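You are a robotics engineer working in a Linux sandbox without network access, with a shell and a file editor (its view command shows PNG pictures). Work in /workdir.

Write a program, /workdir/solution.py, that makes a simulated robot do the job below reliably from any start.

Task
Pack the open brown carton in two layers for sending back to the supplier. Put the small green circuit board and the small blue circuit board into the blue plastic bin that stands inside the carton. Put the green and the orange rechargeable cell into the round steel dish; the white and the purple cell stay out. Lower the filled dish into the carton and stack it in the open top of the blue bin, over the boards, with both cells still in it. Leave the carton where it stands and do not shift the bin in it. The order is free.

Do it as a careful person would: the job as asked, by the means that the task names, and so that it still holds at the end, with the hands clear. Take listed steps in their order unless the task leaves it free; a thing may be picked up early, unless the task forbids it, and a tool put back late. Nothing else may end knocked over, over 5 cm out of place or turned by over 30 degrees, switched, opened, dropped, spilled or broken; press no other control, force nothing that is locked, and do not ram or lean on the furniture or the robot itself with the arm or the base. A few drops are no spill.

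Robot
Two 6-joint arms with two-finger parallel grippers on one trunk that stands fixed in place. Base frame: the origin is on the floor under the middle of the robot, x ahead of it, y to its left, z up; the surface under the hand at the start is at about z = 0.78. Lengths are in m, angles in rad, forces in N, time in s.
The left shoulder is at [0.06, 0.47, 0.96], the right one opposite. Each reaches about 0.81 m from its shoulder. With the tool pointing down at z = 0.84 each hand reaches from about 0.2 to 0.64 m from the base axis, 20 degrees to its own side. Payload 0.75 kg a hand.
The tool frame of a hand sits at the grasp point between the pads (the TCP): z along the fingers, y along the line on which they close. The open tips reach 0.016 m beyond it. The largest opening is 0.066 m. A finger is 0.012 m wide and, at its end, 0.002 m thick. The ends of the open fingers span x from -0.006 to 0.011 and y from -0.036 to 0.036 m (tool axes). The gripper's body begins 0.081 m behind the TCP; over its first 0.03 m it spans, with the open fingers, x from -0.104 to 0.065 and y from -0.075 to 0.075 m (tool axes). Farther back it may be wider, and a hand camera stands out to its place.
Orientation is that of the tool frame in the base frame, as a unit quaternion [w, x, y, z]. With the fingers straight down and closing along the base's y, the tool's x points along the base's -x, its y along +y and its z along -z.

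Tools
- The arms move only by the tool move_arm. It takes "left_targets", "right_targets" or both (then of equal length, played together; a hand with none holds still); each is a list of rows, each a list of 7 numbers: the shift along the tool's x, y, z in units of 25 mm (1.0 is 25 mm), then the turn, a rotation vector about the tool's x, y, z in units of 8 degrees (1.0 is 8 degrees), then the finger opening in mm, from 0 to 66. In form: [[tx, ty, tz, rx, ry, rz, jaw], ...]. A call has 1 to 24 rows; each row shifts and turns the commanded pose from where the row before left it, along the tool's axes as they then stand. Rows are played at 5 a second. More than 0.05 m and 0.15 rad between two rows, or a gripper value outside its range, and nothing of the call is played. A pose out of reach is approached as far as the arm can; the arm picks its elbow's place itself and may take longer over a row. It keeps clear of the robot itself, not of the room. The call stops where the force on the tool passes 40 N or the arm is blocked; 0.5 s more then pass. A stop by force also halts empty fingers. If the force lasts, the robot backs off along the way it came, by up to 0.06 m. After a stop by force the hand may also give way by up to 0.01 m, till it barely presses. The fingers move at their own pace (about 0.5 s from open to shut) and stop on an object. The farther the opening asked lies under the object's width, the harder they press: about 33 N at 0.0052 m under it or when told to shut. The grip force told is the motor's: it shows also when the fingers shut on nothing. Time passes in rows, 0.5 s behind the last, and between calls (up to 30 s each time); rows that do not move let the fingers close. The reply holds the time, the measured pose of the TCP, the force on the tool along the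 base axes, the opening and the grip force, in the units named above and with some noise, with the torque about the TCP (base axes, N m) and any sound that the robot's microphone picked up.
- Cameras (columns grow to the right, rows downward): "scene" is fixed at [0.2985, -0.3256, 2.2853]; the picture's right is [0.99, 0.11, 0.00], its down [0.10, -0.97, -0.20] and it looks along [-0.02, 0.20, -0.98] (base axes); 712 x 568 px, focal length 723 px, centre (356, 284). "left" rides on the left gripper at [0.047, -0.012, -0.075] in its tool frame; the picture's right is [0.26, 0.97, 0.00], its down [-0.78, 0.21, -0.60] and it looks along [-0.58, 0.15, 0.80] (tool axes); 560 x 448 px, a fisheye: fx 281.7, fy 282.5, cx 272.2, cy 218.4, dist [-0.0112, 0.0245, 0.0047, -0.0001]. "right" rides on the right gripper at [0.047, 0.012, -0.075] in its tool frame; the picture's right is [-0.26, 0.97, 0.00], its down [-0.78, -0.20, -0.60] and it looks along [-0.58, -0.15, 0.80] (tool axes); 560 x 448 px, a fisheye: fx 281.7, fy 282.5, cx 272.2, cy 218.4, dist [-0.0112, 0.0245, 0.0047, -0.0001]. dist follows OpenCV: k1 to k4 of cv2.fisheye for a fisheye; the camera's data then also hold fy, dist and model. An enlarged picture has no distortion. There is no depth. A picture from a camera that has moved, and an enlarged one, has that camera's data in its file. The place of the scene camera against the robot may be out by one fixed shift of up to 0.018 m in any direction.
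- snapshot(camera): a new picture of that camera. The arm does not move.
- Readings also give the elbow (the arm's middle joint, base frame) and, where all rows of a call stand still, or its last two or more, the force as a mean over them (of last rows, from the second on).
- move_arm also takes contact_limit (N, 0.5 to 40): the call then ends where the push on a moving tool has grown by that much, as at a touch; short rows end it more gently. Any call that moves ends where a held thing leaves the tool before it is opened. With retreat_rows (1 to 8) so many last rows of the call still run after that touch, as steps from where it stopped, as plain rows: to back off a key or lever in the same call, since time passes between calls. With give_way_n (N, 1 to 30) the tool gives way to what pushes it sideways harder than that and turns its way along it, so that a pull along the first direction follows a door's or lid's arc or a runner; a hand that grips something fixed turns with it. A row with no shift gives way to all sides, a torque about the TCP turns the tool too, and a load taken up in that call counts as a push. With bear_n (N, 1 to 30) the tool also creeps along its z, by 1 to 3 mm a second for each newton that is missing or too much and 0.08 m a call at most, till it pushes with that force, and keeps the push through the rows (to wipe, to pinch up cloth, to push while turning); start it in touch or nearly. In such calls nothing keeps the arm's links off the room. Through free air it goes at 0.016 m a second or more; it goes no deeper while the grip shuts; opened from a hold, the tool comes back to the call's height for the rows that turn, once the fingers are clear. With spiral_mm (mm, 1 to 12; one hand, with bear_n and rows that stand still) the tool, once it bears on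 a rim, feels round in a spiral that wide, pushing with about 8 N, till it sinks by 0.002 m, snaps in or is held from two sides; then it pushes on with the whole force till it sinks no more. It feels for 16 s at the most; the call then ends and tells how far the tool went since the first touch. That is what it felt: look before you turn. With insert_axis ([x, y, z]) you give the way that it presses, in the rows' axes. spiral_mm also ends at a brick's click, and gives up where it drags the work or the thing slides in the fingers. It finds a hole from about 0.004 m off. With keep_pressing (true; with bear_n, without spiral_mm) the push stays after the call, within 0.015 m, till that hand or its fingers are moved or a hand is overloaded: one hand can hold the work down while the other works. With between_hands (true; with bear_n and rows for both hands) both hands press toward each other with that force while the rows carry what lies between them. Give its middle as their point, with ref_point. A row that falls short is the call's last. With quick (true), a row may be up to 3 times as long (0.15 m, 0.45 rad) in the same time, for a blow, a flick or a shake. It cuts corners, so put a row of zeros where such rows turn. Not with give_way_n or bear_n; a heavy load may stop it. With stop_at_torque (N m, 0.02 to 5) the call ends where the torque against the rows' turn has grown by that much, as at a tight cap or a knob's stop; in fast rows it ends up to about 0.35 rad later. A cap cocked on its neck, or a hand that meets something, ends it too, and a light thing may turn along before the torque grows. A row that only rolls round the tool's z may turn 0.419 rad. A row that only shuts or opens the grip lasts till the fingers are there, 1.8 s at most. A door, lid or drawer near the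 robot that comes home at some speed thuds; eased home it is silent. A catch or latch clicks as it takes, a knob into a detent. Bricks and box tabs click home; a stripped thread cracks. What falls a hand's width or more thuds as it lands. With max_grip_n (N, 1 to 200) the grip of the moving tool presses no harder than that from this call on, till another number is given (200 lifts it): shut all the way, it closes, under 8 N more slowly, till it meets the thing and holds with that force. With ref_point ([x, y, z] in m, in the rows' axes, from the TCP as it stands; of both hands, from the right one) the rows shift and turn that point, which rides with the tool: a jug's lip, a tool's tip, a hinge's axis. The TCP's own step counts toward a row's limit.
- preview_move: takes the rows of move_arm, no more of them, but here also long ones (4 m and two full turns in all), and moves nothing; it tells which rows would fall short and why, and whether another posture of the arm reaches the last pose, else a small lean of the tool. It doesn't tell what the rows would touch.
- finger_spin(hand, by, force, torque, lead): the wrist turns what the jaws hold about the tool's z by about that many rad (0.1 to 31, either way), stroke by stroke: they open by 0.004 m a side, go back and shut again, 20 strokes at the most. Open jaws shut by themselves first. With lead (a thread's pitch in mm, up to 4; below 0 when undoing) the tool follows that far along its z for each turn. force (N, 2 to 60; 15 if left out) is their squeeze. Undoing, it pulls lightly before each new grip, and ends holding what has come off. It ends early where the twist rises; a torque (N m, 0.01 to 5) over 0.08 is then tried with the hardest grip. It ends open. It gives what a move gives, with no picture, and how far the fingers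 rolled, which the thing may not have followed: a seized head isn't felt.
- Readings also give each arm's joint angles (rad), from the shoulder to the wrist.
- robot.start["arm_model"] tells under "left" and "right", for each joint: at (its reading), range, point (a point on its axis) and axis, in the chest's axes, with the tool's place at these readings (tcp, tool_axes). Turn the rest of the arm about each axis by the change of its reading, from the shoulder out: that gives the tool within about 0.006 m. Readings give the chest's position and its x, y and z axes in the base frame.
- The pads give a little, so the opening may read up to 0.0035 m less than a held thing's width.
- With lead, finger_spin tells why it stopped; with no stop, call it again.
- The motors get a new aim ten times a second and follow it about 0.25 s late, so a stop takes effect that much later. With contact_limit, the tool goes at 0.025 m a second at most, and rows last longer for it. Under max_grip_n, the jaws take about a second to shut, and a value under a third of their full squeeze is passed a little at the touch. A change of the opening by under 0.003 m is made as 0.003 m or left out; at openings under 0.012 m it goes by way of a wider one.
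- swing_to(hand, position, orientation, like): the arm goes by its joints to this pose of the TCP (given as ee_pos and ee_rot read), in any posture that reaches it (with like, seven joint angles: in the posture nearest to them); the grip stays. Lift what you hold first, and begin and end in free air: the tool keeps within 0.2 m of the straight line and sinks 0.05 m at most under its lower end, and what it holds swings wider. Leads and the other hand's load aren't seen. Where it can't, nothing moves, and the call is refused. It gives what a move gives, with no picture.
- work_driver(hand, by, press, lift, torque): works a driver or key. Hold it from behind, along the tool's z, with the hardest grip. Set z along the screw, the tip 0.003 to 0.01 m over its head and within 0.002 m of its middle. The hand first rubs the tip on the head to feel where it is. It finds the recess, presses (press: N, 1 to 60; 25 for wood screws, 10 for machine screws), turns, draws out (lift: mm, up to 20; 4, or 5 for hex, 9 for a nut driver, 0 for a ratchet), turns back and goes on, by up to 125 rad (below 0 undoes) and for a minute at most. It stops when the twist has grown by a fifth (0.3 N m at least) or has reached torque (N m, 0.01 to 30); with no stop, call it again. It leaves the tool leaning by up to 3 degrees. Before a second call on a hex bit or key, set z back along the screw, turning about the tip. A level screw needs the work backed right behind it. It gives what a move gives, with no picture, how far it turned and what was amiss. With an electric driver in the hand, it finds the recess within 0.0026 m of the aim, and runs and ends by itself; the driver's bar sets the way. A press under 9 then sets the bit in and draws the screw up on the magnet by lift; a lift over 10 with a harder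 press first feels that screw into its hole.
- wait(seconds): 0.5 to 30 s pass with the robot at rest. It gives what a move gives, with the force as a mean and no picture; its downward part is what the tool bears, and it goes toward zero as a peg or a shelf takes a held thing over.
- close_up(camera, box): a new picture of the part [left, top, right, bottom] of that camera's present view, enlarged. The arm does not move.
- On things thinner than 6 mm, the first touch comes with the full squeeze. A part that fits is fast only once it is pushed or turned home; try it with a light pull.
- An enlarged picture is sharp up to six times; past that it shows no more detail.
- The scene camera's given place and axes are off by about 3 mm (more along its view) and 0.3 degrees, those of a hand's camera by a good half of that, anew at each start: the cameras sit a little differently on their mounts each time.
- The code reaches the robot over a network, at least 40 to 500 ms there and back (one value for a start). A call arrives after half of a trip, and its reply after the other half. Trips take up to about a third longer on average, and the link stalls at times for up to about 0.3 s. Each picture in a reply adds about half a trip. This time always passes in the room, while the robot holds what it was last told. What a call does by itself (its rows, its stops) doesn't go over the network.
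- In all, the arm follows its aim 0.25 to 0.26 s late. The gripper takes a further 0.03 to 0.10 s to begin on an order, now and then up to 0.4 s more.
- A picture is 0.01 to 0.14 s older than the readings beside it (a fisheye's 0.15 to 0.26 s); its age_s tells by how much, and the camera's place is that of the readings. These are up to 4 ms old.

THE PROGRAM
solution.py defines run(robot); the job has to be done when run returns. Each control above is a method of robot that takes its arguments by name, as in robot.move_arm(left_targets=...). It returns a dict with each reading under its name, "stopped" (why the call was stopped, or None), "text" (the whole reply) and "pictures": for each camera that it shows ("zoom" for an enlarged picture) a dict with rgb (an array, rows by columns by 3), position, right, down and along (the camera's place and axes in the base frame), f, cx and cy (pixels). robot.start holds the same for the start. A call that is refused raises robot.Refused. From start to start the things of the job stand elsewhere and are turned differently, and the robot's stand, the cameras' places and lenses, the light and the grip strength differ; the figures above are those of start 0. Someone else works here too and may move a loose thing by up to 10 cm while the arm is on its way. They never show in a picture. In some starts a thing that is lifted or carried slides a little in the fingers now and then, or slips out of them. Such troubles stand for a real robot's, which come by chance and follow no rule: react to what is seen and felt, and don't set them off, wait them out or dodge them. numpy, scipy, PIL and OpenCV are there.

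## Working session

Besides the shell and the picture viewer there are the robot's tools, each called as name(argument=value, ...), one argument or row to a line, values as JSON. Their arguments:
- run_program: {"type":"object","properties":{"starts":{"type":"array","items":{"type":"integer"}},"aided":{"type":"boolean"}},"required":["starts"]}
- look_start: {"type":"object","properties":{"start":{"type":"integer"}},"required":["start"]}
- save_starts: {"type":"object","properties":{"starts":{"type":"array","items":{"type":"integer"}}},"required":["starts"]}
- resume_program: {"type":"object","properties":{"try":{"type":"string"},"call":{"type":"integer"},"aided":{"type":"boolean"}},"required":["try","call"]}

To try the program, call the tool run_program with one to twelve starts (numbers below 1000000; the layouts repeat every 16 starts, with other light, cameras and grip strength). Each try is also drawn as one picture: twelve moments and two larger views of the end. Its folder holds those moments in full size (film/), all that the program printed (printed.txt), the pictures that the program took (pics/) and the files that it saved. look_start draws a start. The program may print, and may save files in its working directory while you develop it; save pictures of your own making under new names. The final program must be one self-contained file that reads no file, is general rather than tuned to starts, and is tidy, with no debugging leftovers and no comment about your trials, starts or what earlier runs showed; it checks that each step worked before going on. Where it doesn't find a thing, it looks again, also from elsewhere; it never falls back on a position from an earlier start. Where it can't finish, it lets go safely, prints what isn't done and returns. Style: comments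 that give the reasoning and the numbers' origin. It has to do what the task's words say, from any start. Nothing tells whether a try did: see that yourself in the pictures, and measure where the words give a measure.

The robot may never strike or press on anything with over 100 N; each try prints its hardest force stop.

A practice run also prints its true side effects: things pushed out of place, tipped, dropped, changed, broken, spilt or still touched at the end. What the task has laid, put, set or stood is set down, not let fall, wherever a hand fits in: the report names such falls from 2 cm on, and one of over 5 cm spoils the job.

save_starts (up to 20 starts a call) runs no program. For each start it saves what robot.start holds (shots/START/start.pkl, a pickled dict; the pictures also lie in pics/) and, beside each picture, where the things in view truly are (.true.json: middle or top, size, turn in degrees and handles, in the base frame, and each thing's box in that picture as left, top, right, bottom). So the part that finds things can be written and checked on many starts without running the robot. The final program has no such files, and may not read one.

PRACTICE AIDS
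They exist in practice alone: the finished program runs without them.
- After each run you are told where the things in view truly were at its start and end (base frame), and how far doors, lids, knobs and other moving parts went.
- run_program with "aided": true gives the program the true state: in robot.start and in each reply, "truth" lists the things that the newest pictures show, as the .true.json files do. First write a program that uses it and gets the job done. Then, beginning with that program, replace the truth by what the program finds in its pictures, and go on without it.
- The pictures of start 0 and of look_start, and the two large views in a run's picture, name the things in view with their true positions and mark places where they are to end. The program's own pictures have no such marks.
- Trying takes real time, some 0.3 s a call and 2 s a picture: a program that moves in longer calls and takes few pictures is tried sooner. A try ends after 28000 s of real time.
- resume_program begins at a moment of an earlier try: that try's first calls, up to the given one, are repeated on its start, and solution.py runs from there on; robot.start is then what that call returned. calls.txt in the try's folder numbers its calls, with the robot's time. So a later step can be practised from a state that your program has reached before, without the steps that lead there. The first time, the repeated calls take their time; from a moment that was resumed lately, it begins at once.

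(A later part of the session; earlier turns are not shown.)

run_program(
  starts=[108,109,110,111,112,113,114,115,116,117,118,119],
  aided=true,
)

```text
start 108: the program ran to its end; ended at 2317 s after 1889 calls; force stops 0; side effects: screw dish was dropped, not set down; steel parts dish was let fall 6 cm into its place; picture: runs/029_start108/film.png
truly, at the start (base frame, m): green relay board middle [0.297, 0.372, 0.791], turned 9.0 degrees; repair bin middle [0.34, 0.049, 0.846], turned -86.0 degrees; burnt blue relay board middle [0.426, 0.229, 0.791], turned 0.0 degrees; green rechargeable cell middle [0.433, -0.288, 0.787], turned 91.0 degrees; screw dish top [0.28, -0.29, 0.794], turned 150.0 degrees; orange rechargeable cell middle [0.45, -0.2, 0.787], turned -84.0 degrees; steel parts dish middle [0.28, -0.29, 0.801], turned 150.0 degrees; open carton middle [0.34, 0.05, 0.87], turned -3.0 degrees; large blue capacitor middle [0.53, 0.22, 0.822], turned -90.0 degrees; power transistor middle [0.507, 0.07, 0.782], turned -90.0 degrees; yellow capacitor discharger middle [0.541, 0.135, 0.788], turned -90.0 degrees; power transistor middle [0.537, 0.07, 0.782], turned -90.0 degrees; fresh carbon filter cassette middle [0.55, -0.02, 0.787], turned -90.0 degrees; power transistor middle [0.567, 0.07, 0.782], turned -90.0 degrees
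truly, at the end (base frame, m): green relay board middle [0.398, 0.069, 0.799], turned 97.0 degrees; repair bin middle [0.34, 0.049, 0.846], turned -86.0 degrees; green rechargeable cell middle [0.324, 0.09, 0.816], turned 103.0 degrees; screw dish top [0.339, 0.041, 0.824], turned -48.0 degrees; orange rechargeable cell middle [0.329, 0.077, 0.82], turned -73.0 degrees; steel parts dish middle [0.339, 0.042, 0.83], turned -48.0 degrees; red probe lead middle [0.337, 0.734, 0.787]; black probe lead middle [0.36, 0.761, 0.79]; flux brush middle [0.495, -0.403, 0.784], turned -90.0 degrees; soldering iron stand middle [0.575, 0.54, 0.808], turned -90.0 degrees
truly, parts that move: test fan rotor turns from 0 (shut) to 360 (open) degrees: 0 at the start, 0 to 0 on the way, 0 at the end; preheater dial turns from 0 (shut) to 140 (open) degrees: 0 at the start, 0 to 0 on the way, 0 at the end; multimeter dial turns from 0 (shut) to 120 (open) degrees: 0 at the start, 0 to 0 on the way, 0 at the end
Setback: the dish is not seen in the bin
Setback: the green cell is not to be seen
Setback: the green cell is not to be seen
Setback: the green cell is not to be seen
Setback: the green cell is not to be seen
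Setback: the green cell is not to be seen
Setback: the green cell is not to be seen
Setback: the green cell is not to be seen
Setback: the orange cell is not to be seen
Setback: the dish is not to be seen
Setback: the orange cell is not to be seen
Setback: the orange cell is not to be seen
Setback: the dish is not to be seen
Setback: the dish is not to be seen
Setback: the orange cell is not to be seen
Setback: the dish is not to be seen
Setback: the dish is not to be seen
Setback: the dish is not to be seen
Setback: the dish is not to be seen
Setback: the dish is not to be seen
Setback: the dish is not to be seen
Setback: the dish is not to be seen
Not done: the green cell is not in its place in the dish.
Not done: the orange cell is not in its place in the dish.
Not done: the dish is not in its place in the bin.

start 109: the program ran to its end; ended at 410 s after 300 calls; force stops 0; side effects: none; picture: runs/029_start109/film.png
truly, at the start (base frame, m): green relay board middle [0.264, 0.406, 0.791], turned -95.0 degrees; repair bin middle [0.34, 0.099, 0.846], turned -86.0 degrees; burnt blue relay board middle [0.408, 0.402, 0.791], turned -112.0 degrees; green rechargeable cell middle [0.428, -0.039, 0.787], turned -95.0 degrees; screw dish top [0.328, -0.231, 0.794], turned 89.0 degrees; orange rechargeable cell middle [0.455, -0.253, 0.787], turned -110.0 degrees; steel parts dish middle [0.328, -0.231, 0.801], turned 89.0 degrees; open carton middle [0.34, 0.1, 0.87], turned -3.0 degrees; large blue capacitor middle [0.53, 0.27, 0.822], turned -90.0 degrees; yellow capacitor discharger middle [0.541, 0.185, 0.788], turned -90.0 degrees; power transistor middle [0.506, 0.12, 0.782], turned -90.0 degrees; power transistor middle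 [0.536, 0.12, 0.782], turned -90.0 degrees; power transistor middle [0.566, 0.12, 0.782], turned -90.0 degrees; fresh carbon filter cassette middle [0.55, 0.03, 0.787], turned -90.0 degrees; test fan rotor middle [0.65, 0.205, 0.793], turned to 0.0 degrees (shut 0.0, open 360.0); spare cooling fan middle [0.65, 0.205, 0.792], turned -90.0 degrees
truly, at the end (base frame, m): green relay board middle [0.393, 0.114, 0.799], turned 92.0 degrees; repair bin middle [0.34, 0.099, 0.846], turned -86.0 degrees; burnt blue relay board middle [0.293, 0.083, 0.799], turned -87.0 degrees; green rechargeable cell middle [0.313, 0.14, 0.897], turned 127.0 degrees; screw dish top [0.342, 0.097, 0.889], turned 176.0 degrees; orange rechargeable cell middle [0.32, 0.128, 0.896], turned -61.0 degrees; steel parts dish middle [0.342, 0.097, 0.896], turned 176.0 degrees; red probe lead middle [0.337, 0.784, 0.787]; black probe lead middle [0.36, 0.811, 0.79]; soldering iron stand middle [0.575, 0.59, 0.808], turned -90.0 degrees; flux brush middle [0.495, -0.353, 0.784], turned -90.0 degrees; soldering iron middle [0.586, 0.59, 0.823], turned -90.0 degrees
truly, parts that move: test fan rotor turns from 0 (shut) to 360 (open) degrees: 0 at the start, 0 to 0 on the way, 0 at the end; preheater dial turns from 0 (shut) to 140 (open) degrees: 0 at the start, 0 to 0 on the way, 0 at the end
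Setback: the green board is not where it was
Setback: the blue board does not hang in the hand as it should

start 110: the program ran to its end; ended at 2052 s after 1926 calls; force stops 0; side effects: screw dish was dropped, not set down; steel parts dish was let fall 7 cm into its place; picture: runs/029_start110/film.png
truly, at the start (base frame, m): green relay board middle [0.369, 0.323, 0.791], turned 75.0 degrees; repair bin middle [0.34, -0.001, 0.846], turned -86.0 degrees; burnt blue relay board middle [0.382, 0.179, 0.791], turned 23.0 degrees; green rechargeable cell middle [0.421, -0.163, 0.787], turned 166.0 degrees; screw dish top [0.282, -0.204, 0.794], turned -89.0 degrees; orange rechargeable cell middle [0.382, -0.351, 0.787], turned -87.0 degrees; steel parts dish middle [0.282, -0.204, 0.801], turned -89.0 degrees; open carton middle [0.34, 0.0, 0.87], turned -3.0 degrees; large blue capacitor middle [0.53, 0.17, 0.822], turned -90.0 degrees; power transistor middle [0.507, 0.02, 0.782], turned -90.0 degrees; yellow capacitor discharger middle [0.541, 0.085, 0.788], turned -90.0 degrees; fresh carbon filter cassette middle [0.55, -0.07, 0.787], turned -90.0 degrees; power transistor middle [0.537, 0.02, 0.782], turned -90.0 degrees; white rechargeable cell middle [0.58, -0.29, 0.787], turned -90.0 degrees; power transistor middle [0.567, 0.02, 0.782], turned -90.0 degrees; purple rechargeable cell middle [0.58, -0.33, 0.787], turned -90.0 degrees
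truly, at the end (base frame, m): repair bin middle [0.34, -0.001, 0.846], turned -86.0 degrees; burnt blue relay board middle [0.393, 0.023, 0.799], turned 96.0 degrees; green rechargeable cell middle [0.339, 0.043, 0.82], turned -96.0 degrees; screw dish top [0.335, -0.009, 0.827], turned 134.0 degrees; orange rechargeable cell middle [0.356, 0.027, 0.824], turned -96.0 degrees; steel parts dish middle [0.336, -0.007, 0.834], turned 134.0 degrees; red probe lead middle [0.337, 0.684, 0.787]; black probe lead middle [0.36, 0.711, 0.79]; flux brush middle [0.495, -0.453, 0.784], turned -90.0 degrees; soldering iron stand middle [0.575, 0.49, 0.808], turned -90.0 degrees; multimeter dial middle [0.443, 0.86, 0.812], turned to 0.0 degrees (shut 0.0, open 120.0); red test probe middle [0.569, 0.695, 0.785], turned -90.0 degrees; long-nose pliers middle [0.324, 0.891, 0.786], turned -90.0 degrees
truly, parts that move: multimeter dial turns from 0 (shut) to 120 (open) degrees: 0 at the start, 0 to 0 on the way, 0 at the end; test fan rotor turns from 0 (shut) to 360 (open) degrees: 0 at the start, 0 to 0 on the way, 0 at the end; multimeter light button slides from 0 (shut) to 2 (open) mm: -0 at the start, -0 to -0 on the way, -0 at the end; voltage dial turns from 0 (shut) to 180 (open) degrees: 0 at the start, 0 to 0 on the way, 0 at the end; preheater dial turns from 0 (shut) to 140 (open) degrees: 0 at the start, 0 to 0 on the way, 0 at the end; pliers handle turns from 0 (shut) to 28 (open) degrees: -0 at the start, -0 to -0 on the way, -0 at the end
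Setback: the dish is not seen in the bin
Setback: the green cell is not to be seen
Setback: the green cell is not to be seen
Setback: the green cell is not to be seen
Setback: the green cell is not to be seen
Setback: the green cell is not to be seen
Setback: the green cell is not to be seen
Setback: the green cell is not to be seen
Setback: the orange cell is not to be seen
Setback: the orange cell is not to be seen
Setback: the orange cell is not to be seen
Setback: the orange cell is not to be seen
Setback: the orange cell is not to be seen
Setback: the orange cell is not to be seen
Setback: the orange cell is not to be seen
Setback: the dish is not to be seen
Setback: the dish is not to be seen
Setback: the dish is not to be seen
Setback: the dish is not to be seen
Setback: the dish is not to be seen
Setback: the dish is not to be seen
Setback: the dish is not to be seen
Not done: the green cell is not in its place in the dish.
Not done: the orange cell is not in its place in the dish.
Not done: the dish is not in its place in the bin.

start 111: the program ran to its end; ended at 390 s after 264 calls; force stops 0; side effects: none; picture: runs/029_start111/film.png
truly, at the start (base frame, m): green relay board middle [0.271, 0.331, 0.791], turned -5.0 degrees; repair bin middle [0.34, 0.099, 0.846], turned -86.0 degrees; burnt blue relay board middle [0.428, 0.42, 0.791], turned 86.0 degrees; green rechargeable cell middle [0.414, -0.052, 0.787], turned 161.0 degrees; screw dish top [0.261, -0.175, 0.794], turned 7.0 degrees; orange rechargeable cell middle [0.393, -0.178, 0.787], turned 37.0 degrees; steel parts dish middle [0.261, -0.175, 0.801], turned 7.0 degrees; open carton middle [0.34, 0.1, 0.87], turned -3.0 degrees; large blue capacitor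 middle [0.53, 0.27, 0.822], turned -90.0 degrees; yellow capacitor discharger middle [0.541, 0.185, 0.788], turned -90.0 degrees; power transistor middle [0.506, 0.12, 0.782], turned -90.0 degrees; fresh carbon filter cassette middle [0.55, 0.03, 0.787], turned -90.0 degrees; power transistor middle [0.536, 0.12, 0.782], turned -90.0 degrees; power transistor middle [0.566, 0.12, 0.782], turned -90.0 degrees; test fan rotor middle [0.65, 0.205, 0.793], turned to 0.0 degrees (shut 0.0, open 360.0); spare cooling fan middle [0.65, 0.205, 0.792], turned -90.0 degrees
truly, at the end (base frame, m): green relay board middle [0.299, 0.083, 0.799], turned -86.0 degrees; repair bin middle [0.341, 0.098, 0.846], turned -87.0 degrees; burnt blue relay board middle [0.372, 0.092, 0.799], turned -87.0 degrees; green rechargeable cell middle [0.316, 0.138, 0.893], turned 139.0 degrees; screw dish top [0.346, 0.096, 0.887], turned 180.0 degrees; orange rechargeable cell middle [0.336, 0.136, 0.893], turned -48.0 degrees; steel parts dish middle [0.346, 0.096, 0.894], turned 180.0 degrees; red probe lead middle [0.337, 0.784, 0.787]; black probe lead middle [0.36, 0.811, 0.79]; flux brush middle [0.495, -0.353, 0.784], turned -90.0 degrees; soldering iron stand middle [0.575, 0.59, 0.808], turned -90.0 degrees
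truly, parts that move: test fan rotor turns from 0 (shut) to 360 (open) degrees: 0 at the start, 0 to 0 on the way, 0 at the end; power supply switch slides from 0 (shut) to 12 (open) mm: -0 at the start, -0 to -0 on the way, -0 at the end; soldering temperature dial turns from 0 (shut) to 180 (open) degrees: 0 at the start, 0 to 0 on the way, 0 at the end; preheater dial turns from 0 (shut) to 140 (open) degrees: 0 at the start, 0 to 0 on the way, 0 at the end

start 112: the program ran to its end; ended at 448 s after 286 calls; force stops 0; side effects: none; picture: runs/029_start112/film.png
truly, at the start (base frame, m): green relay board middle [0.314, 0.347, 0.791], turned -4.0 degrees; repair bin middle [0.34, -0.001, 0.846], turned -86.0 degrees; burnt blue relay board middle [0.329, 0.251, 0.791], turned -24.0 degrees; green rechargeable cell middle [0.43, -0.322, 0.787], turned 17.0 degrees; screw dish top [0.271, -0.313, 0.794], turned -88.0 degrees; orange rechargeable cell middle [0.44, -0.437, 0.787], turned 31.0 degrees; steel parts dish middle [0.271, -0.313, 0.801], turned -88.0 degrees; open carton middle [0.34, 0.0, 0.87], turned -3.0 degrees; large blue capacitor middle [0.53, 0.17, 0.822], turned -90.0 degrees; power transistor middle [0.507, 0.02, 0.782], turned -90.0 degrees; yellow capacitor discharger middle [0.541, 0.085, 0.788], turned -90.0 degrees; power transistor middle [0.537, 0.02, 0.782], turned -90.0 degrees; power transistor middle [0.567, 0.02, 0.782], turned -90.0 degrees; fresh carbon filter cassette middle [0.55, -0.07, 0.787], turned -90.0 degrees; white rechargeable cell middle [0.58, -0.29, 0.787], turned -90.0 degrees
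truly, at the end (base frame, m): green relay board middle [0.388, 0.016, 0.799], turned 91.0 degrees; repair bin middle [0.34, 0.0, 0.846], turned -86.0 degrees; burnt blue relay board middle [0.298, -0.017, 0.799], turned -85.0 degrees; green rechargeable cell middle [0.351, 0.035, 0.895], turned 74.0 degrees; screw dish top [0.343, -0.001, 0.89], turned 43.0 degrees; orange rechargeable cell middle [0.355, 0.049, 0.894], turned -106.0 degrees; steel parts dish middle [0.343, -0.001, 0.897], turned 43.0 degrees; red probe lead middle [0.337, 0.684, 0.787]; black probe lead middle [0.36, 0.711, 0.79]; flux brush middle [0.495, -0.453, 0.784], turned -90.0 degrees; soldering iron stand middle [0.575, 0.49, 0.808], turned -90.0 degrees; red test probe middle [0.569, 0.695, 0.785], turned -90.0 degrees; soldering iron middle [0.586, 0.49, 0.823], turned -90.0 degrees; black test probe middle [0.569, 0.725, 0.785], turned -90.0 degrees
truly, parts that move: multimeter dial turns from 0 (shut) to 120 (open) degrees: 0 at the start, 0 to 0 on the way, 0 at the end; test fan rotor turns from 0 (shut) to 360 (open) degrees: 0 at the start, 0 to 0 on the way, 0 at the end; multimeter light button slides from 0 (shut) to 2 (open) mm: -0 at the start, -0 to -0 on the way, -0 at the end; soldering temperature dial turns from 0 (shut) to 180 (open) degrees: 0 at the start, 0 to 0 on the way, 0 at the end; power supply switch slides from 0 (shut) to 12 (open) mm: -0 at the start, -0 to -0 on the way, -0 at the end; soldering station switch slides from 0 (shut) to 12 (open) mm: -0 at the start, -0 to -0 on the way, -0 at the end; preheater dial turns from 0 (shut) to 140 (open) degrees: 0 at the start, 0 to 0 on the way, 0 at the end

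start 113: the program ran to its end; ended at 380 s after 231 calls; force stops 0; side effects: none; picture: runs/029_start113/film.png
truly, at the start (base frame, m): green relay board middle [0.287, 0.187, 0.791], turned 34.0 degrees; repair bin middle [0.34, -0.001, 0.846], turned -86.0 degrees; burnt blue relay board middle [0.407, 0.324, 0.791], turned -127.0 degrees; green rechargeable cell middle [0.413, -0.321, 0.787], turned -180.0 degrees; screw dish top [0.276, -0.261, 0.794], turned -111.0 degrees; orange rechargeable cell middle [0.385, -0.396, 0.787], turned 130.0 degrees; steel parts dish middle [0.276, -0.261, 0.801], turned -111.0 degrees; open carton middle [0.34, 0.0, 0.87], turned -3.0 degrees; large blue capacitor middle [0.53, 0.17, 0.822], turned -90.0 degrees; power transistor middle [0.506, 0.02, 0.782], turned -90.0 degrees; white rechargeable cell middle [0.58, -0.29, 0.787], turned -90.0 degrees; yellow capacitor discharger middle [0.541, 0.085, 0.788], turned -90.0 degrees; purple rechargeable cell middle [0.58, -0.33, 0.787], turned -90.0 degrees; flux brush middle [0.495, -0.453, 0.784], turned -90.0 degrees; fresh carbon filter cassette middle [0.55, -0.07, 0.787], turned -90.0 degrees; power transistor middle [0.536, 0.02, 0.782], turned -90.0 degrees
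truly, at the end (base frame, m): green relay board middle [0.38, 0.016, 0.799], turned 96.0 degrees; repair bin middle [0.34, -0.001, 0.846], turned -86.0 degrees; burnt blue relay board middle [0.295, -0.018, 0.799], turned -90.0 degrees; green rechargeable cell middle [0.307, 0.037, 0.897], turned -45.0 degrees; screw dish top [0.337, -0.003, 0.89], turned 71.0 degrees; orange rechargeable cell middle [0.314, 0.025, 0.897], turned 131.0 degrees; steel parts dish middle [0.337, -0.003, 0.897], turned 71.0 degrees; red probe lead middle [0.337, 0.684, 0.787]; black probe lead middle [0.36, 0.711, 0.79]; flux brush middle [0.495, -0.453, 0.784], turned -90.0 degrees; soldering iron stand middle [0.575, 0.49, 0.808], turned -90.0 degrees; red test probe middle [0.569, 0.695, 0.785], turned -90.0 degrees
truly, parts that move: multimeter dial turns from 0 (shut) to 120 (open) degrees: 0 at the start, 0 to 0 on the way, 0 at the end; test fan rotor turns from 0 (shut) to 360 (open) degrees: 0 at the start, 0 to 0 on the way, 0 at the end; power supply switch slides from 0 (shut) to 12 (open) mm: -0 at the start, -0 to -0 on the way, -0 at the end; soldering temperature dial turns from 0 (shut) to 180 (open) degrees: 0 at the start, 0 to 0 on the way, 0 at the end; soldering station switch slides from 0 (shut) to 12 (open) mm: -0 at the start, -0 to -0 on the way, -0 at the end; voltage dial turns from 0 (shut) to 180 (open) degrees: 0 at the start, 0 to 0 on the way, 0 at the end; preheater dial turns from 0 (shut) to 140 (open) degrees: 0 at the start, 0 to 0 on the way, 0 at the end

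start 114: the program ran to its end; ended at 330 s after 231 calls; force stops 0; side effects: none; picture: runs/029_start114/film.png
truly, at the start (base frame, m): green relay board middle [0.255, 0.315, 0.791], turned -40.0 degrees; repair bin middle [0.34, -0.001, 0.846], turned -86.0 degrees; burnt blue relay board middle [0.437, 0.321, 0.791], turned 167.0 degrees; green rechargeable cell middle [0.457, -0.245, 0.787], turned -64.0 degrees; screw dish top [0.27, -0.335, 0.794], turned 16.0 degrees; orange rechargeable cell middle [0.441, -0.401, 0.787], turned -179.0 degrees; steel parts dish middle [0.27, -0.335, 0.801], turned 16.0 degrees; open carton middle [0.34, 0.0, 0.87], turned -3.0 degrees; large blue capacitor middle [0.53, 0.17, 0.822], turned -90.0 degrees; power transistor middle [0.507, 0.02, 0.782], turned -90.0 degrees; yellow capacitor discharger middle [0.541, 0.085, 0.788], turned -90.0 degrees; power transistor middle [0.537, 0.02, 0.782], turned -90.0 degrees; fresh carbon filter cassette middle [0.55, -0.07, 0.787], turned -90.0 degrees; power transistor middle [0.567, 0.02, 0.782], turned -90.0 degrees
truly, at the end (base frame, m): green relay board middle [0.385, 0.017, 0.799], turned 97.0 degrees; repair bin middle [0.34, -0.001, 0.846], turned -86.0 degrees; burnt blue relay board middle [0.294, -0.019, 0.799], turned -85.0 degrees; green rechargeable cell middle [0.312, 0.042, 0.896], turned 126.0 degrees; screw dish top [0.337, -0.003, 0.889], turned -160.0 degrees; orange rechargeable cell middle [0.34, 0.041, 0.894], turned 119.0 degrees; steel parts dish middle [0.338, -0.003, 0.896], turned -160.0 degrees; red probe lead middle [0.337, 0.684, 0.787]; black probe lead middle [0.36, 0.711, 0.79]; flux brush middle [0.495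, -0.453, 0.784], turned -90.0 degrees; soldering iron stand middle [0.575, 0.49, 0.808], turned -90.0 degrees
truly, parts that move: multimeter dial turns from 0 (shut) to 120 (open) degrees: 0 at the start, 0 to 0 on the way, 0 at the end; test fan rotor turns from 0 (shut) to 360 (open) degrees: 0 at the start, 0 to 0 on the way, 0 at the end; multimeter light button slides from 0 (shut) to 2 (open) mm: -0 at the start, -0 to -0 on the way, -0 at the end; preheater dial turns from 0 (shut) to 140 (open) degrees: 0 at the start, 0 to 0 on the way, 0 at the end; charger spring contact slides from 0 (shut) to 4 (open) mm: -0 at the start, -0 to -0 on the way, -0 at the end

start 115: the program ran to its end; ended at 371 s after 262 calls; force stops 0; side effects: none; picture: runs/029_start115/film.png
truly, at the start (base frame, m): green relay board middle [0.257, 0.336, 0.791], turned 67.0 degrees; repair bin middle [0.34, -0.001, 0.846], turned -86.0 degrees; burnt blue relay board middle [0.326, 0.234, 0.791], turned -8.0 degrees; green rechargeable cell middle [0.425, -0.183, 0.787], turned -83.0 degrees; screw dish top [0.261, -0.229, 0.794], turned 4.0 degrees; orange rechargeable cell middle [0.433, -0.407, 0.787], turned 155.0 degrees; steel parts dish middle [0.261, -0.229, 0.801], turned 4.0 degrees; open carton middle [0.34, 0.0, 0.87], turned -3.0 degrees; power transistor middle [0.506, 0.02, 0.782], turned -90.0 degrees; large blue capacitor middle [0.53, 0.17, 0.822], turned -90.0 degrees; yellow capacitor discharger middle [0.541, 0.085, 0.788], turned -90.0 degrees; white rechargeable cell middle [0.58, -0.29, 0.787], turned -90.0 degrees; power transistor middle [0.536, 0.02, 0.782], turned -90.0 degrees; purple rechargeable cell middle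 [0.58, -0.33, 0.787], turned -90.0 degrees; flux brush middle [0.495, -0.453, 0.784], turned -90.0 degrees; fresh carbon filter cassette middle [0.55, -0.07, 0.787], turned -90.0 degrees
truly, at the end (base frame, m): green relay board middle [0.375, -0.009, 0.799], turned -86.0 degrees; repair bin middle [0.34, -0.002, 0.846], turned -86.0 degrees; burnt blue relay board middle [0.298, -0.014, 0.799], turned -87.0 degrees; green rechargeable cell middle [0.349, 0.038, 0.895], turned -36.0 degrees; screw dish top [0.346, -0.003, 0.889], turned -159.0 degrees; orange rechargeable cell middle [0.31, 0.034, 0.896], turned 135.0 degrees; steel parts dish middle [0.346, -0.002, 0.896], turned -159.0 degrees; red probe lead middle [0.337, 0.684, 0.787]; black probe lead middle [0.36, 0.711, 0.79]; flux brush middle [0.495, -0.453, 0.784], turned -90.0 degrees; soldering iron stand middle [0.575, 0.49, 0.808], turned -90.0 degrees; red test probe middle [0.569, 0.695, 0.785], turned -90.0 degrees
truly, parts that move: multimeter dial turns from 0 (shut) to 120 (open) degrees: 0 at the start, 0 to 0 on the way, 0 at the end; test fan rotor turns from 0 (shut) to 360 (open) degrees: 0 at the start, 0 to 0 on the way, 0 at the end; multimeter light button slides from 0 (shut) to 2 (open) mm: -0 at the start, -0 to -0 on the way, -0 at the end; preheater dial turns from 0 (shut) to 140 (open) degrees: 0 at the start, 0 to 0 on the way, 0 at the end; charger spring contact slides from 0 (shut) to 4 (open) mm: -0 at the start, -0 to -0 on the way, -0 at the end

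start 116: the program ran to its end; ended at 456 s after 305 calls; force stops 0; side effects: none; picture: runs/029_start116/film.png
truly, at the start (base frame, m): green relay board middle [0.41, 0.256, 0.791], turned -5.0 degrees; repair bin middle [0.34, 0.049, 0.846], turned -86.0 degrees; burnt blue relay board middle [0.379, 0.356, 0.791], turned 165.0 degrees; green rechargeable cell middle [0.458, -0.244, 0.787], turned 167.0 degrees; screw dish top [0.283, -0.19, 0.794], turned -92.0 degrees; orange rechargeable cell middle [0.367, -0.307, 0.787], turned -60.0 degrees; steel parts dish middle [0.283, -0.19, 0.801], turned -92.0 degrees; open carton middle [0.34, 0.05, 0.87], turned -3.0 degrees; power transistor middle [0.506, 0.07, 0.782], turned -90.0 degrees; large blue capacitor middle [0.53, 0.22, 0.822], turned -90.0 degrees; yellow capacitor discharger middle [0.541, 0.135, 0.788], turned -90.0 degrees; power transistor middle [0.536, 0.07, 0.782], turned -90.0 degrees; fresh carbon filter cassette middle [0.55, -0.02, 0.787], turned -90.0 degrees; power transistor middle [0.566, 0.07, 0.782], turned -90.0 degrees
truly, at the end (base frame, m): green relay board middle [0.295, 0.035, 0.799], turned -87.0 degrees; repair bin middle [0.34, 0.049, 0.846], turned -86.0 degrees; burnt blue relay board middle [0.391, 0.068, 0.799], turned 97.0 degrees; green rechargeable cell middle [0.351, 0.098, 0.894], turned 81.0 degrees; screw dish top [0.343, 0.048, 0.889], turned 123.0 degrees; orange rechargeable cell middle [0.39, 0.066, 0.893], turned 14.0 degrees; steel parts dish middle [0.344, 0.048, 0.896], turned 123.0 degrees; red probe lead middle [0.337, 0.734, 0.787]; black probe lead middle [0.36, 0.761, 0.79]; flux brush middle [0.495, -0.403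, 0.784], turned -90.0 degrees; soldering iron stand middle [0.575, 0.54, 0.808], turned -90.0 degrees
truly, parts that move: test fan rotor turns from 0 (shut) to 360 (open) degrees: 0 at the start, 0 to 0 on the way, 0 at the end; preheater dial turns from 0 (shut) to 140 (open) degrees: 0 at the start, 0 to 0 on the way, 0 at the end; charger spring contact slides from 0 (shut) to 4 (open) mm: -0 at the start, -0 to -0 on the way, -0 at the end
Setback: the green board does not hang in the hand as it should
Setback: the dish slipped out of the fingers

start 117: the program ran to its end; ended at 365 s after 268 calls; force stops 0; side effects: none; picture: runs/029_start117/film.png
truly, at the start (base frame, m): green relay board middle [0.278, 0.4, 0.791], turned -101.0 degrees; repair bin middle [0.34, 0.049, 0.846], turned -86.0 degrees; burnt blue relay board middle [0.441, 0.394, 0.791], turned 42.0 degrees; green rechargeable cell middle [0.399, -0.202, 0.787], turned 10.0 degrees; screw dish top [0.264, -0.28, 0.794], turned -177.0 degrees; orange rechargeable cell middle [0.384, -0.131, 0.787], turned 97.0 degrees; steel parts dish middle [0.264, -0.28, 0.801], turned -177.0 degrees; open carton middle [0.34, 0.05, 0.87], turned -3.0 degrees; large blue capacitor middle [0.53, 0.22, 0.822], turned -90.0 degrees; power transistor middle [0.507, 0.07, 0.782], turned -90.0 degrees; yellow capacitor discharger middle [0.541, 0.135, 0.788], turned -90.0 degrees; fresh carbon filter cassette middle [0.55, -0.02, 0.787], turned -90.0 degrees; power transistor middle [0.537, 0.07, 0.782], turned -90.0 degrees; power transistor middle [0.567, 0.07, 0.782], turned -90.0 degrees
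truly, at the end (base frame, m): green relay board middle [0.297, 0.035, 0.799], turned -87.0 degrees; repair bin middle [0.338, 0.049, 0.846], turned -87.0 degrees; burnt blue relay board middle [0.383, 0.068, 0.799], turned 95.0 degrees; green rechargeable cell middle [0.349, 0.028, 0.896], turned -60.0 degrees; screw dish top [0.338, 0.048, 0.89], turned -11.0 degrees; orange rechargeable cell middle [0.374, 0.024, 0.893], turned -65.0 degrees; steel parts dish middle [0.339, 0.048, 0.897], turned -11.0 degrees; red probe lead middle [0.337, 0.734, 0.787]; black probe lead middle [0.36, 0.761, 0.79]; soldering iron stand middle [0.575, 0.54, 0.808], turned -90.0 degrees; soldering iron middle [0.586, 0.54, 0.823], turned -90.0 degrees
truly, parts that move: test fan rotor turns from 0 (shut) to 360 (open) degrees: 0 at the start, 0 to 0 on the way, 0 at the end; soldering temperature dial turns from 0 (shut) to 180 (open) degrees: 0 at the start, 0 to 0 on the way, 0 at the end; power supply switch slides from 0 (shut) to 12 (open) mm: -0 at the start, -0 to -0 on the way, -0 at the end; voltage dial turns from 0 (shut) to 180 (open) degrees: 0 at the start, 0 to 0 on the way, 0 at the end; soldering station switch slides from 0 (shut) to 12 (open) mm: -0 at the start, -0 to -0 on the way, -0 at the end; preheater dial turns from 0 (shut) to 140 (open) degrees: 0 at the start, 0 to 0 on the way, 0 at the end

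start 118: the program ran to its end; ended at 371 s after 255 calls; force stops 0; side effects: none; picture: runs/029_start118/film.png
truly, at the start (base frame, m): green relay board middle [0.263, 0.269, 0.791], turned -144.0 degrees; repair bin middle [0.34, -0.001, 0.846], turned -86.0 degrees; burnt blue relay board middle [0.407, 0.25, 0.791], turned -7.0 degrees; green rechargeable cell middle [0.435, -0.282, 0.787], turned 140.0 degrees; screw dish top [0.279, -0.241, 0.794], turned -175.0 degrees; orange rechargeable cell middle [0.397, -0.21, 0.787], turned 170.0 degrees; steel parts dish middle [0.279, -0.241, 0.801], turned -175.0 degrees; open carton middle [0.34, 0.0, 0.87], turned -3.0 degrees; large blue capacitor middle [0.53, 0.17, 0.822], turned -90.0 degrees; power transistor middle [0.506, 0.02, 0.782], turned -90.0 degrees; yellow capacitor discharger middle [0.541, 0.085, 0.788], turned -90.0 degrees; fresh carbon filter cassette middle [0.55, -0.07, 0.787], turned -90.0 degrees; power transistor middle [0.536, 0.02, 0.782], turned -90.0 degrees; power transistor middle [0.566, 0.02, 0.782], turned -90.0 degrees; white rechargeable cell middle [0.58, -0.29, 0.787], turned -90.0 degrees; purple rechargeable cell middle [0.58, -0.33, 0.787], turned -90.0 degrees
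truly, at the end (base frame, m): green relay board middle [0.293, -0.016, 0.799], turned -87.0 degrees; repair bin middle [0.34, -0.001, 0.846], turned -86.0 degrees; burnt blue relay board middle [0.395, 0.015, 0.799], turned 92.0 degrees; green rechargeable cell middle [0.308, 0.032, 0.896], turned -31.0 degrees; screw dish top [0.341, -0.003, 0.89], turned 19.0 degrees; orange rechargeable cell middle [0.354, 0.047, 0.894], turned 74.0 degrees; steel parts dish middle [0.342, -0.003, 0.897], turned 19.0 degrees; red probe lead middle [0.337, 0.684, 0.787]; black probe lead middle [0.36, 0.711, 0.79]; flux brush middle [0.495, -0.453, 0.784], turned -90.0 degrees; soldering iron stand middle [0.575, 0.49, 0.808], turned -90.0 degrees
truly, parts that move: multimeter dial turns from 0 (shut) to 120 (open) degrees: 0 at the start, 0 to 0 on the way, 0 at the end; test fan rotor turns from 0 (shut) to 360 (open) degrees: 0 at the start, 0 to 0 on the way, 0 at the end; multimeter light button slides from 0 (shut) to 2 (open) mm: -0 at the start, -0 to -0 on the way, -0 at the end; preheater dial turns from 0 (shut) to 140 (open) degrees: 0 at the start, 0 to 0 on the way, 0 at the end; charger spring contact slides from 0 (shut) to 4 (open) mm: -0 at the start, -0 to -0 on the way, -0 at the end

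start 119: the program ran to its end; ended at 439 s after 259 calls; force stops 0; side effects: none; picture: runs/029_start119/film.png
truly, at the start (base frame, m): green relay board middle [0.291, 0.317, 0.791], turned -152.0 degrees; repair bin middle [0.34, 0.049, 0.846], turned -86.0 degrees; burnt blue relay board middle [0.428, 0.307, 0.791], turned 2.0 degrees; green rechargeable cell middle [0.443, -0.242, 0.787], turned 97.0 degrees; screw dish top [0.295, -0.283, 0.794], turned 55.0 degrees; orange rechargeable cell middle [0.334, -0.141, 0.787], turned 57.0 degrees; steel parts dish middle [0.295, -0.283, 0.801], turned 55.0 degrees; open carton middle [0.34, 0.05, 0.87], turned -3.0 degrees; power transistor middle [0.507, 0.07, 0.782], turned -90.0 degrees; large blue capacitor middle [0.53, 0.22, 0.822], turned -90.0 degrees; yellow capacitor discharger middle [0.541, 0.135, 0.788], turned -90.0 degrees; power transistor middle [0.537, 0.07, 0.782], turned -90.0 degrees; fresh carbon filter cassette middle [0.55, -0.02, 0.787], turned -90.0 degrees; power transistor middle [0.567, 0.07, 0.782], turned -90.0 degrees
truly, at the end (base frame, m): green relay board middle [0.298, 0.038, 0.799], turned -86.0 degrees; repair bin middle [0.339, 0.052, 0.846], turned -87.0 degrees; burnt blue relay board middle [0.396, 0.07, 0.799], turned 95.0 degrees; green rechargeable cell middle [0.323, 0.098, 0.895], turned -62.0 degrees; screw dish top [0.341, 0.05, 0.89], turned -140.0 degrees; orange rechargeable cell middle [0.328, 0.084, 0.896], turned 118.0 degrees; steel parts dish middle [0.342, 0.05, 0.897], turned -140.0 degrees; red probe lead middle [0.337, 0.734, 0.787]; black probe lead middle [0.36, 0.761, 0.79]; flux brush middle [0.495, -0.403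, 0.784], turned -90.0 degrees; soldering iron stand middle [0.575, 0.54, 0.808], turned -90.0 degrees; soldering iron middle [0.586, 0.54, 0.823], turned -90.0 degrees
truly, parts that move: test fan rotor turns from 0 (shut) to 360 (open) degrees: 0 at the start, 0 to 0 on the way, 0 at the end; preheater dial turns from 0 (shut) to 140 (open) degrees: 0 at the start, 0 to 0 on the way, 0 at the end
```

```bash
cd /workdir && ls && ls runs | tail -30 && wc -l parts/*.py && cat dev/sum.sh && cat dev/hook.py
```

```text
__pycache__
dev
parts
pics
runs
shots
solution.py
start0
023_start46
024_start14
024_start35
024_start40
024_start51
024_start57
024_start7
025_start7
026_start51
027_start7
028_start100
028_start101
028_start102
028_start103
028_start104
028_start105
028_start106
028_start107
029_start108
029_start109
029_start110
029_start111
029_start112
029_start113
029_start114
029_start115
029_start116
029_start117
029_start118
029_start119
  107 parts/p1.py
  125 parts/p2.py
  274 parts/p3.py
  144 parts/p4.py
  519 parts/p5.py
  103 parts/p6.py
  335 parts/p7.py
 1607 total
#!/bin/bash
# brief log of a run
grep -e PRINT -e STOPPED -e lowered -e " plan " -e jaw -e ease -e creep -e False -e Error -e " load " $1/log.txt | grep -v -e "boxes False" -e " look " | sed -E "s/(\[('[0-9]+:[0-9.]+', ){2})('[0-9]+:[0-9.]+',? ?)+\]/\1..]/" | cut -c1-${2:-175}


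# ======== development hook (never part of the final file)
import pickle as _pk, builtins as _b, traceback as _tb, time as _time
np.set_printoptions(precision=1, suppress=True, linewidth=200)
_f = open('log.txt', 'w'); _LOG = []; _S = {'clock': 0, 'truth': {}, 'n': 0}
def log(*a): _b.print('%5.1f #%d' % (_S['clock'], _S['n']), *a, file=_f, flush=True)
def print(*a): _b.print(*a); log('PRINT', *a)
_NAMES = {'open carton': 'carton', 'repair bin': 'bin', 'green relay board': 'green board', 'burnt blue relay board': 'blue board', 'green rechargeable cell': 'green cell', 'orange rechargeable cell': 'orange cell', 'steel parts dish': 'dish'}
class _Rec:
    def __init__(s, robot): s._r = robot; s.start = robot.start; s.Refused = robot.Refused; _LOG.append(('start', {}, robot.start)); s._t(robot.start)
    def _t(s, r):
        for t in r.get('truth') or []:
            if t['name'] in _NAMES: _S['truth'][_NAMES[t['name']]] = t
    def __getattr__(s, name):
        def call(**k):
            r = getattr(s._r, name)(**k); _S['n'] += 1; _LOG.append((name, k, r)); _S['clock'] = r.get('clock', _S['clock']); s._t(r)
            if r.get('stopped'): log('STOPPED', r['stopped'][:150])
            return r
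        return call
def _true(name):
    t = _S['truth'].get(name); return '' if t is None else 'true %s yaw %s tilt %s z %s' % (np.array(t['centre']) * 1000, t['yaw'], t['tilt'], t['foot_top_z'])
def _fr(f): return '%s yaw %.0f tilt %.1f' % (f[:3, 3] * 1000, yaw_of(f) / DEG, np.arccos(min(1, abs(f[2, 2]))) / DEG)
_fits = []
_fi = Fit.__init__
def _fit(s, *a, **k): _fi(s, *a, **k); _fits.append('%d:%.2f' % (sum(s.shown), s.share))
Fit.__init__ = _fit
def _wrap(cls, name, after):
    old = getattr(cls, name)
    def new(s, *a, **k):
        _fits.clear(); t = _time.process_time(); r = old(s, *a, **k); after(s, r, _time.process_time() - t, *a, **k); return r
    setattr(cls, name, new)
_wrap(Room, 'locate', lambda s, r, t, v, th, spot, *a, **k: log('  locate', th.name, spot, r, sorted(_fits, key=lambda s: s[-4:]), _fr(th.frame) if r else '', _true(th.name)))
_wrap(Room, 'see_boxes', lambda s, r, t, v: log('  boxes', r, _fits, s.state[30:] * [1000, 1000, 1 / DEG, 1000, 1000, 1 / DEG]))
_wrap(Room, 'see_load', lambda s, r, t, v, arm: log('  load', r, _fits, 'held', arm.held[:3, 3] * 1000, _fr(arm.tool @ arm.held), _true(arm.load.name)))
_wrap(Room, 'hand_view', lambda s, r, t, arm: log('look', arm.side, _fr(arm.tool), 'open %.1f' % (arm.opening * 1000), 'off', arm.errors[:6] / DEG, _fits and arm.mount is not None and arm.mount[:3] * 1000))
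_wrap(Planner, 'check', lambda s, r, t, arm, tool, op, ig, what: log('plan', what, _fr(tool), 'open %.0f' % (op * 1000), 'clear', np.ravel(s.clearances(arm, tool[None], op, ig)) * 1000, 'strain %.2f' % arm.strain(tool)))
_wrap(Job, 'lower', lambda s, r, t, arm, goal, *a: log('lowered', change_between(goal, arm.tool)[:3] * 1000, _LOG[-1][2].get(arm.side + '_wrist_force')))
_wrap(Arm, 'set_jaw', lambda s, r, t, op: log('jaw', op, s.opening))
import copy as _copy
_ST = {}
def _keep(cls, name):
    old = getattr(cls, name)
    def new(s, *a, **k):
        _ST[_S['n'] + 1] = _copy.deepcopy((s.state, s.cov, [(t.spot, t.frame) for t in s.things], [(m.read, m.opening, m.mount, m.load and s.things.index(m.load), m.held, m.last_look, m.grip) for m in s.arms]))
        return old(s, *a, **k)
    setattr(cls, name, new)
_keep(Room, 'hand_view'); _keep(Room, 'scene_view')
_cr = Job.creep
def _creep(s, arm, path):
    lags = []; go = s.go
    def g(a, p): r = go(a, p); lags.append(gap(a.tool, p[-1]) * 1000); return r
    s.go = g
    try: return _cr(s, arm, path)
    finally: del s.go; log('creep', np.array(lags))
Job.creep = _creep
_wrap(Arm, 'ease', lambda s, r, t, g: log('ease'))

_run = run
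def run(robot):
    for c in ('scene', 'left', 'right'):
        if c not in robot.start['pictures']: robot.start['pictures'][c] = robot.snapshot(camera=c)['pictures'][c]
    try: _run(_Rec(robot))
    except Exception: log(_tb.format_exc()); raise
    finally:
        for n, k, r in _LOG:
            for p in r.get('pictures', {}).values(): p['rgb'] = cv2.imencode('.png', p['rgb'])[1]
        _pk.dump(_LOG, open('log.pkl', 'wb')); _pk.dump(_ST, open('states.pkl', 'wb'))
```

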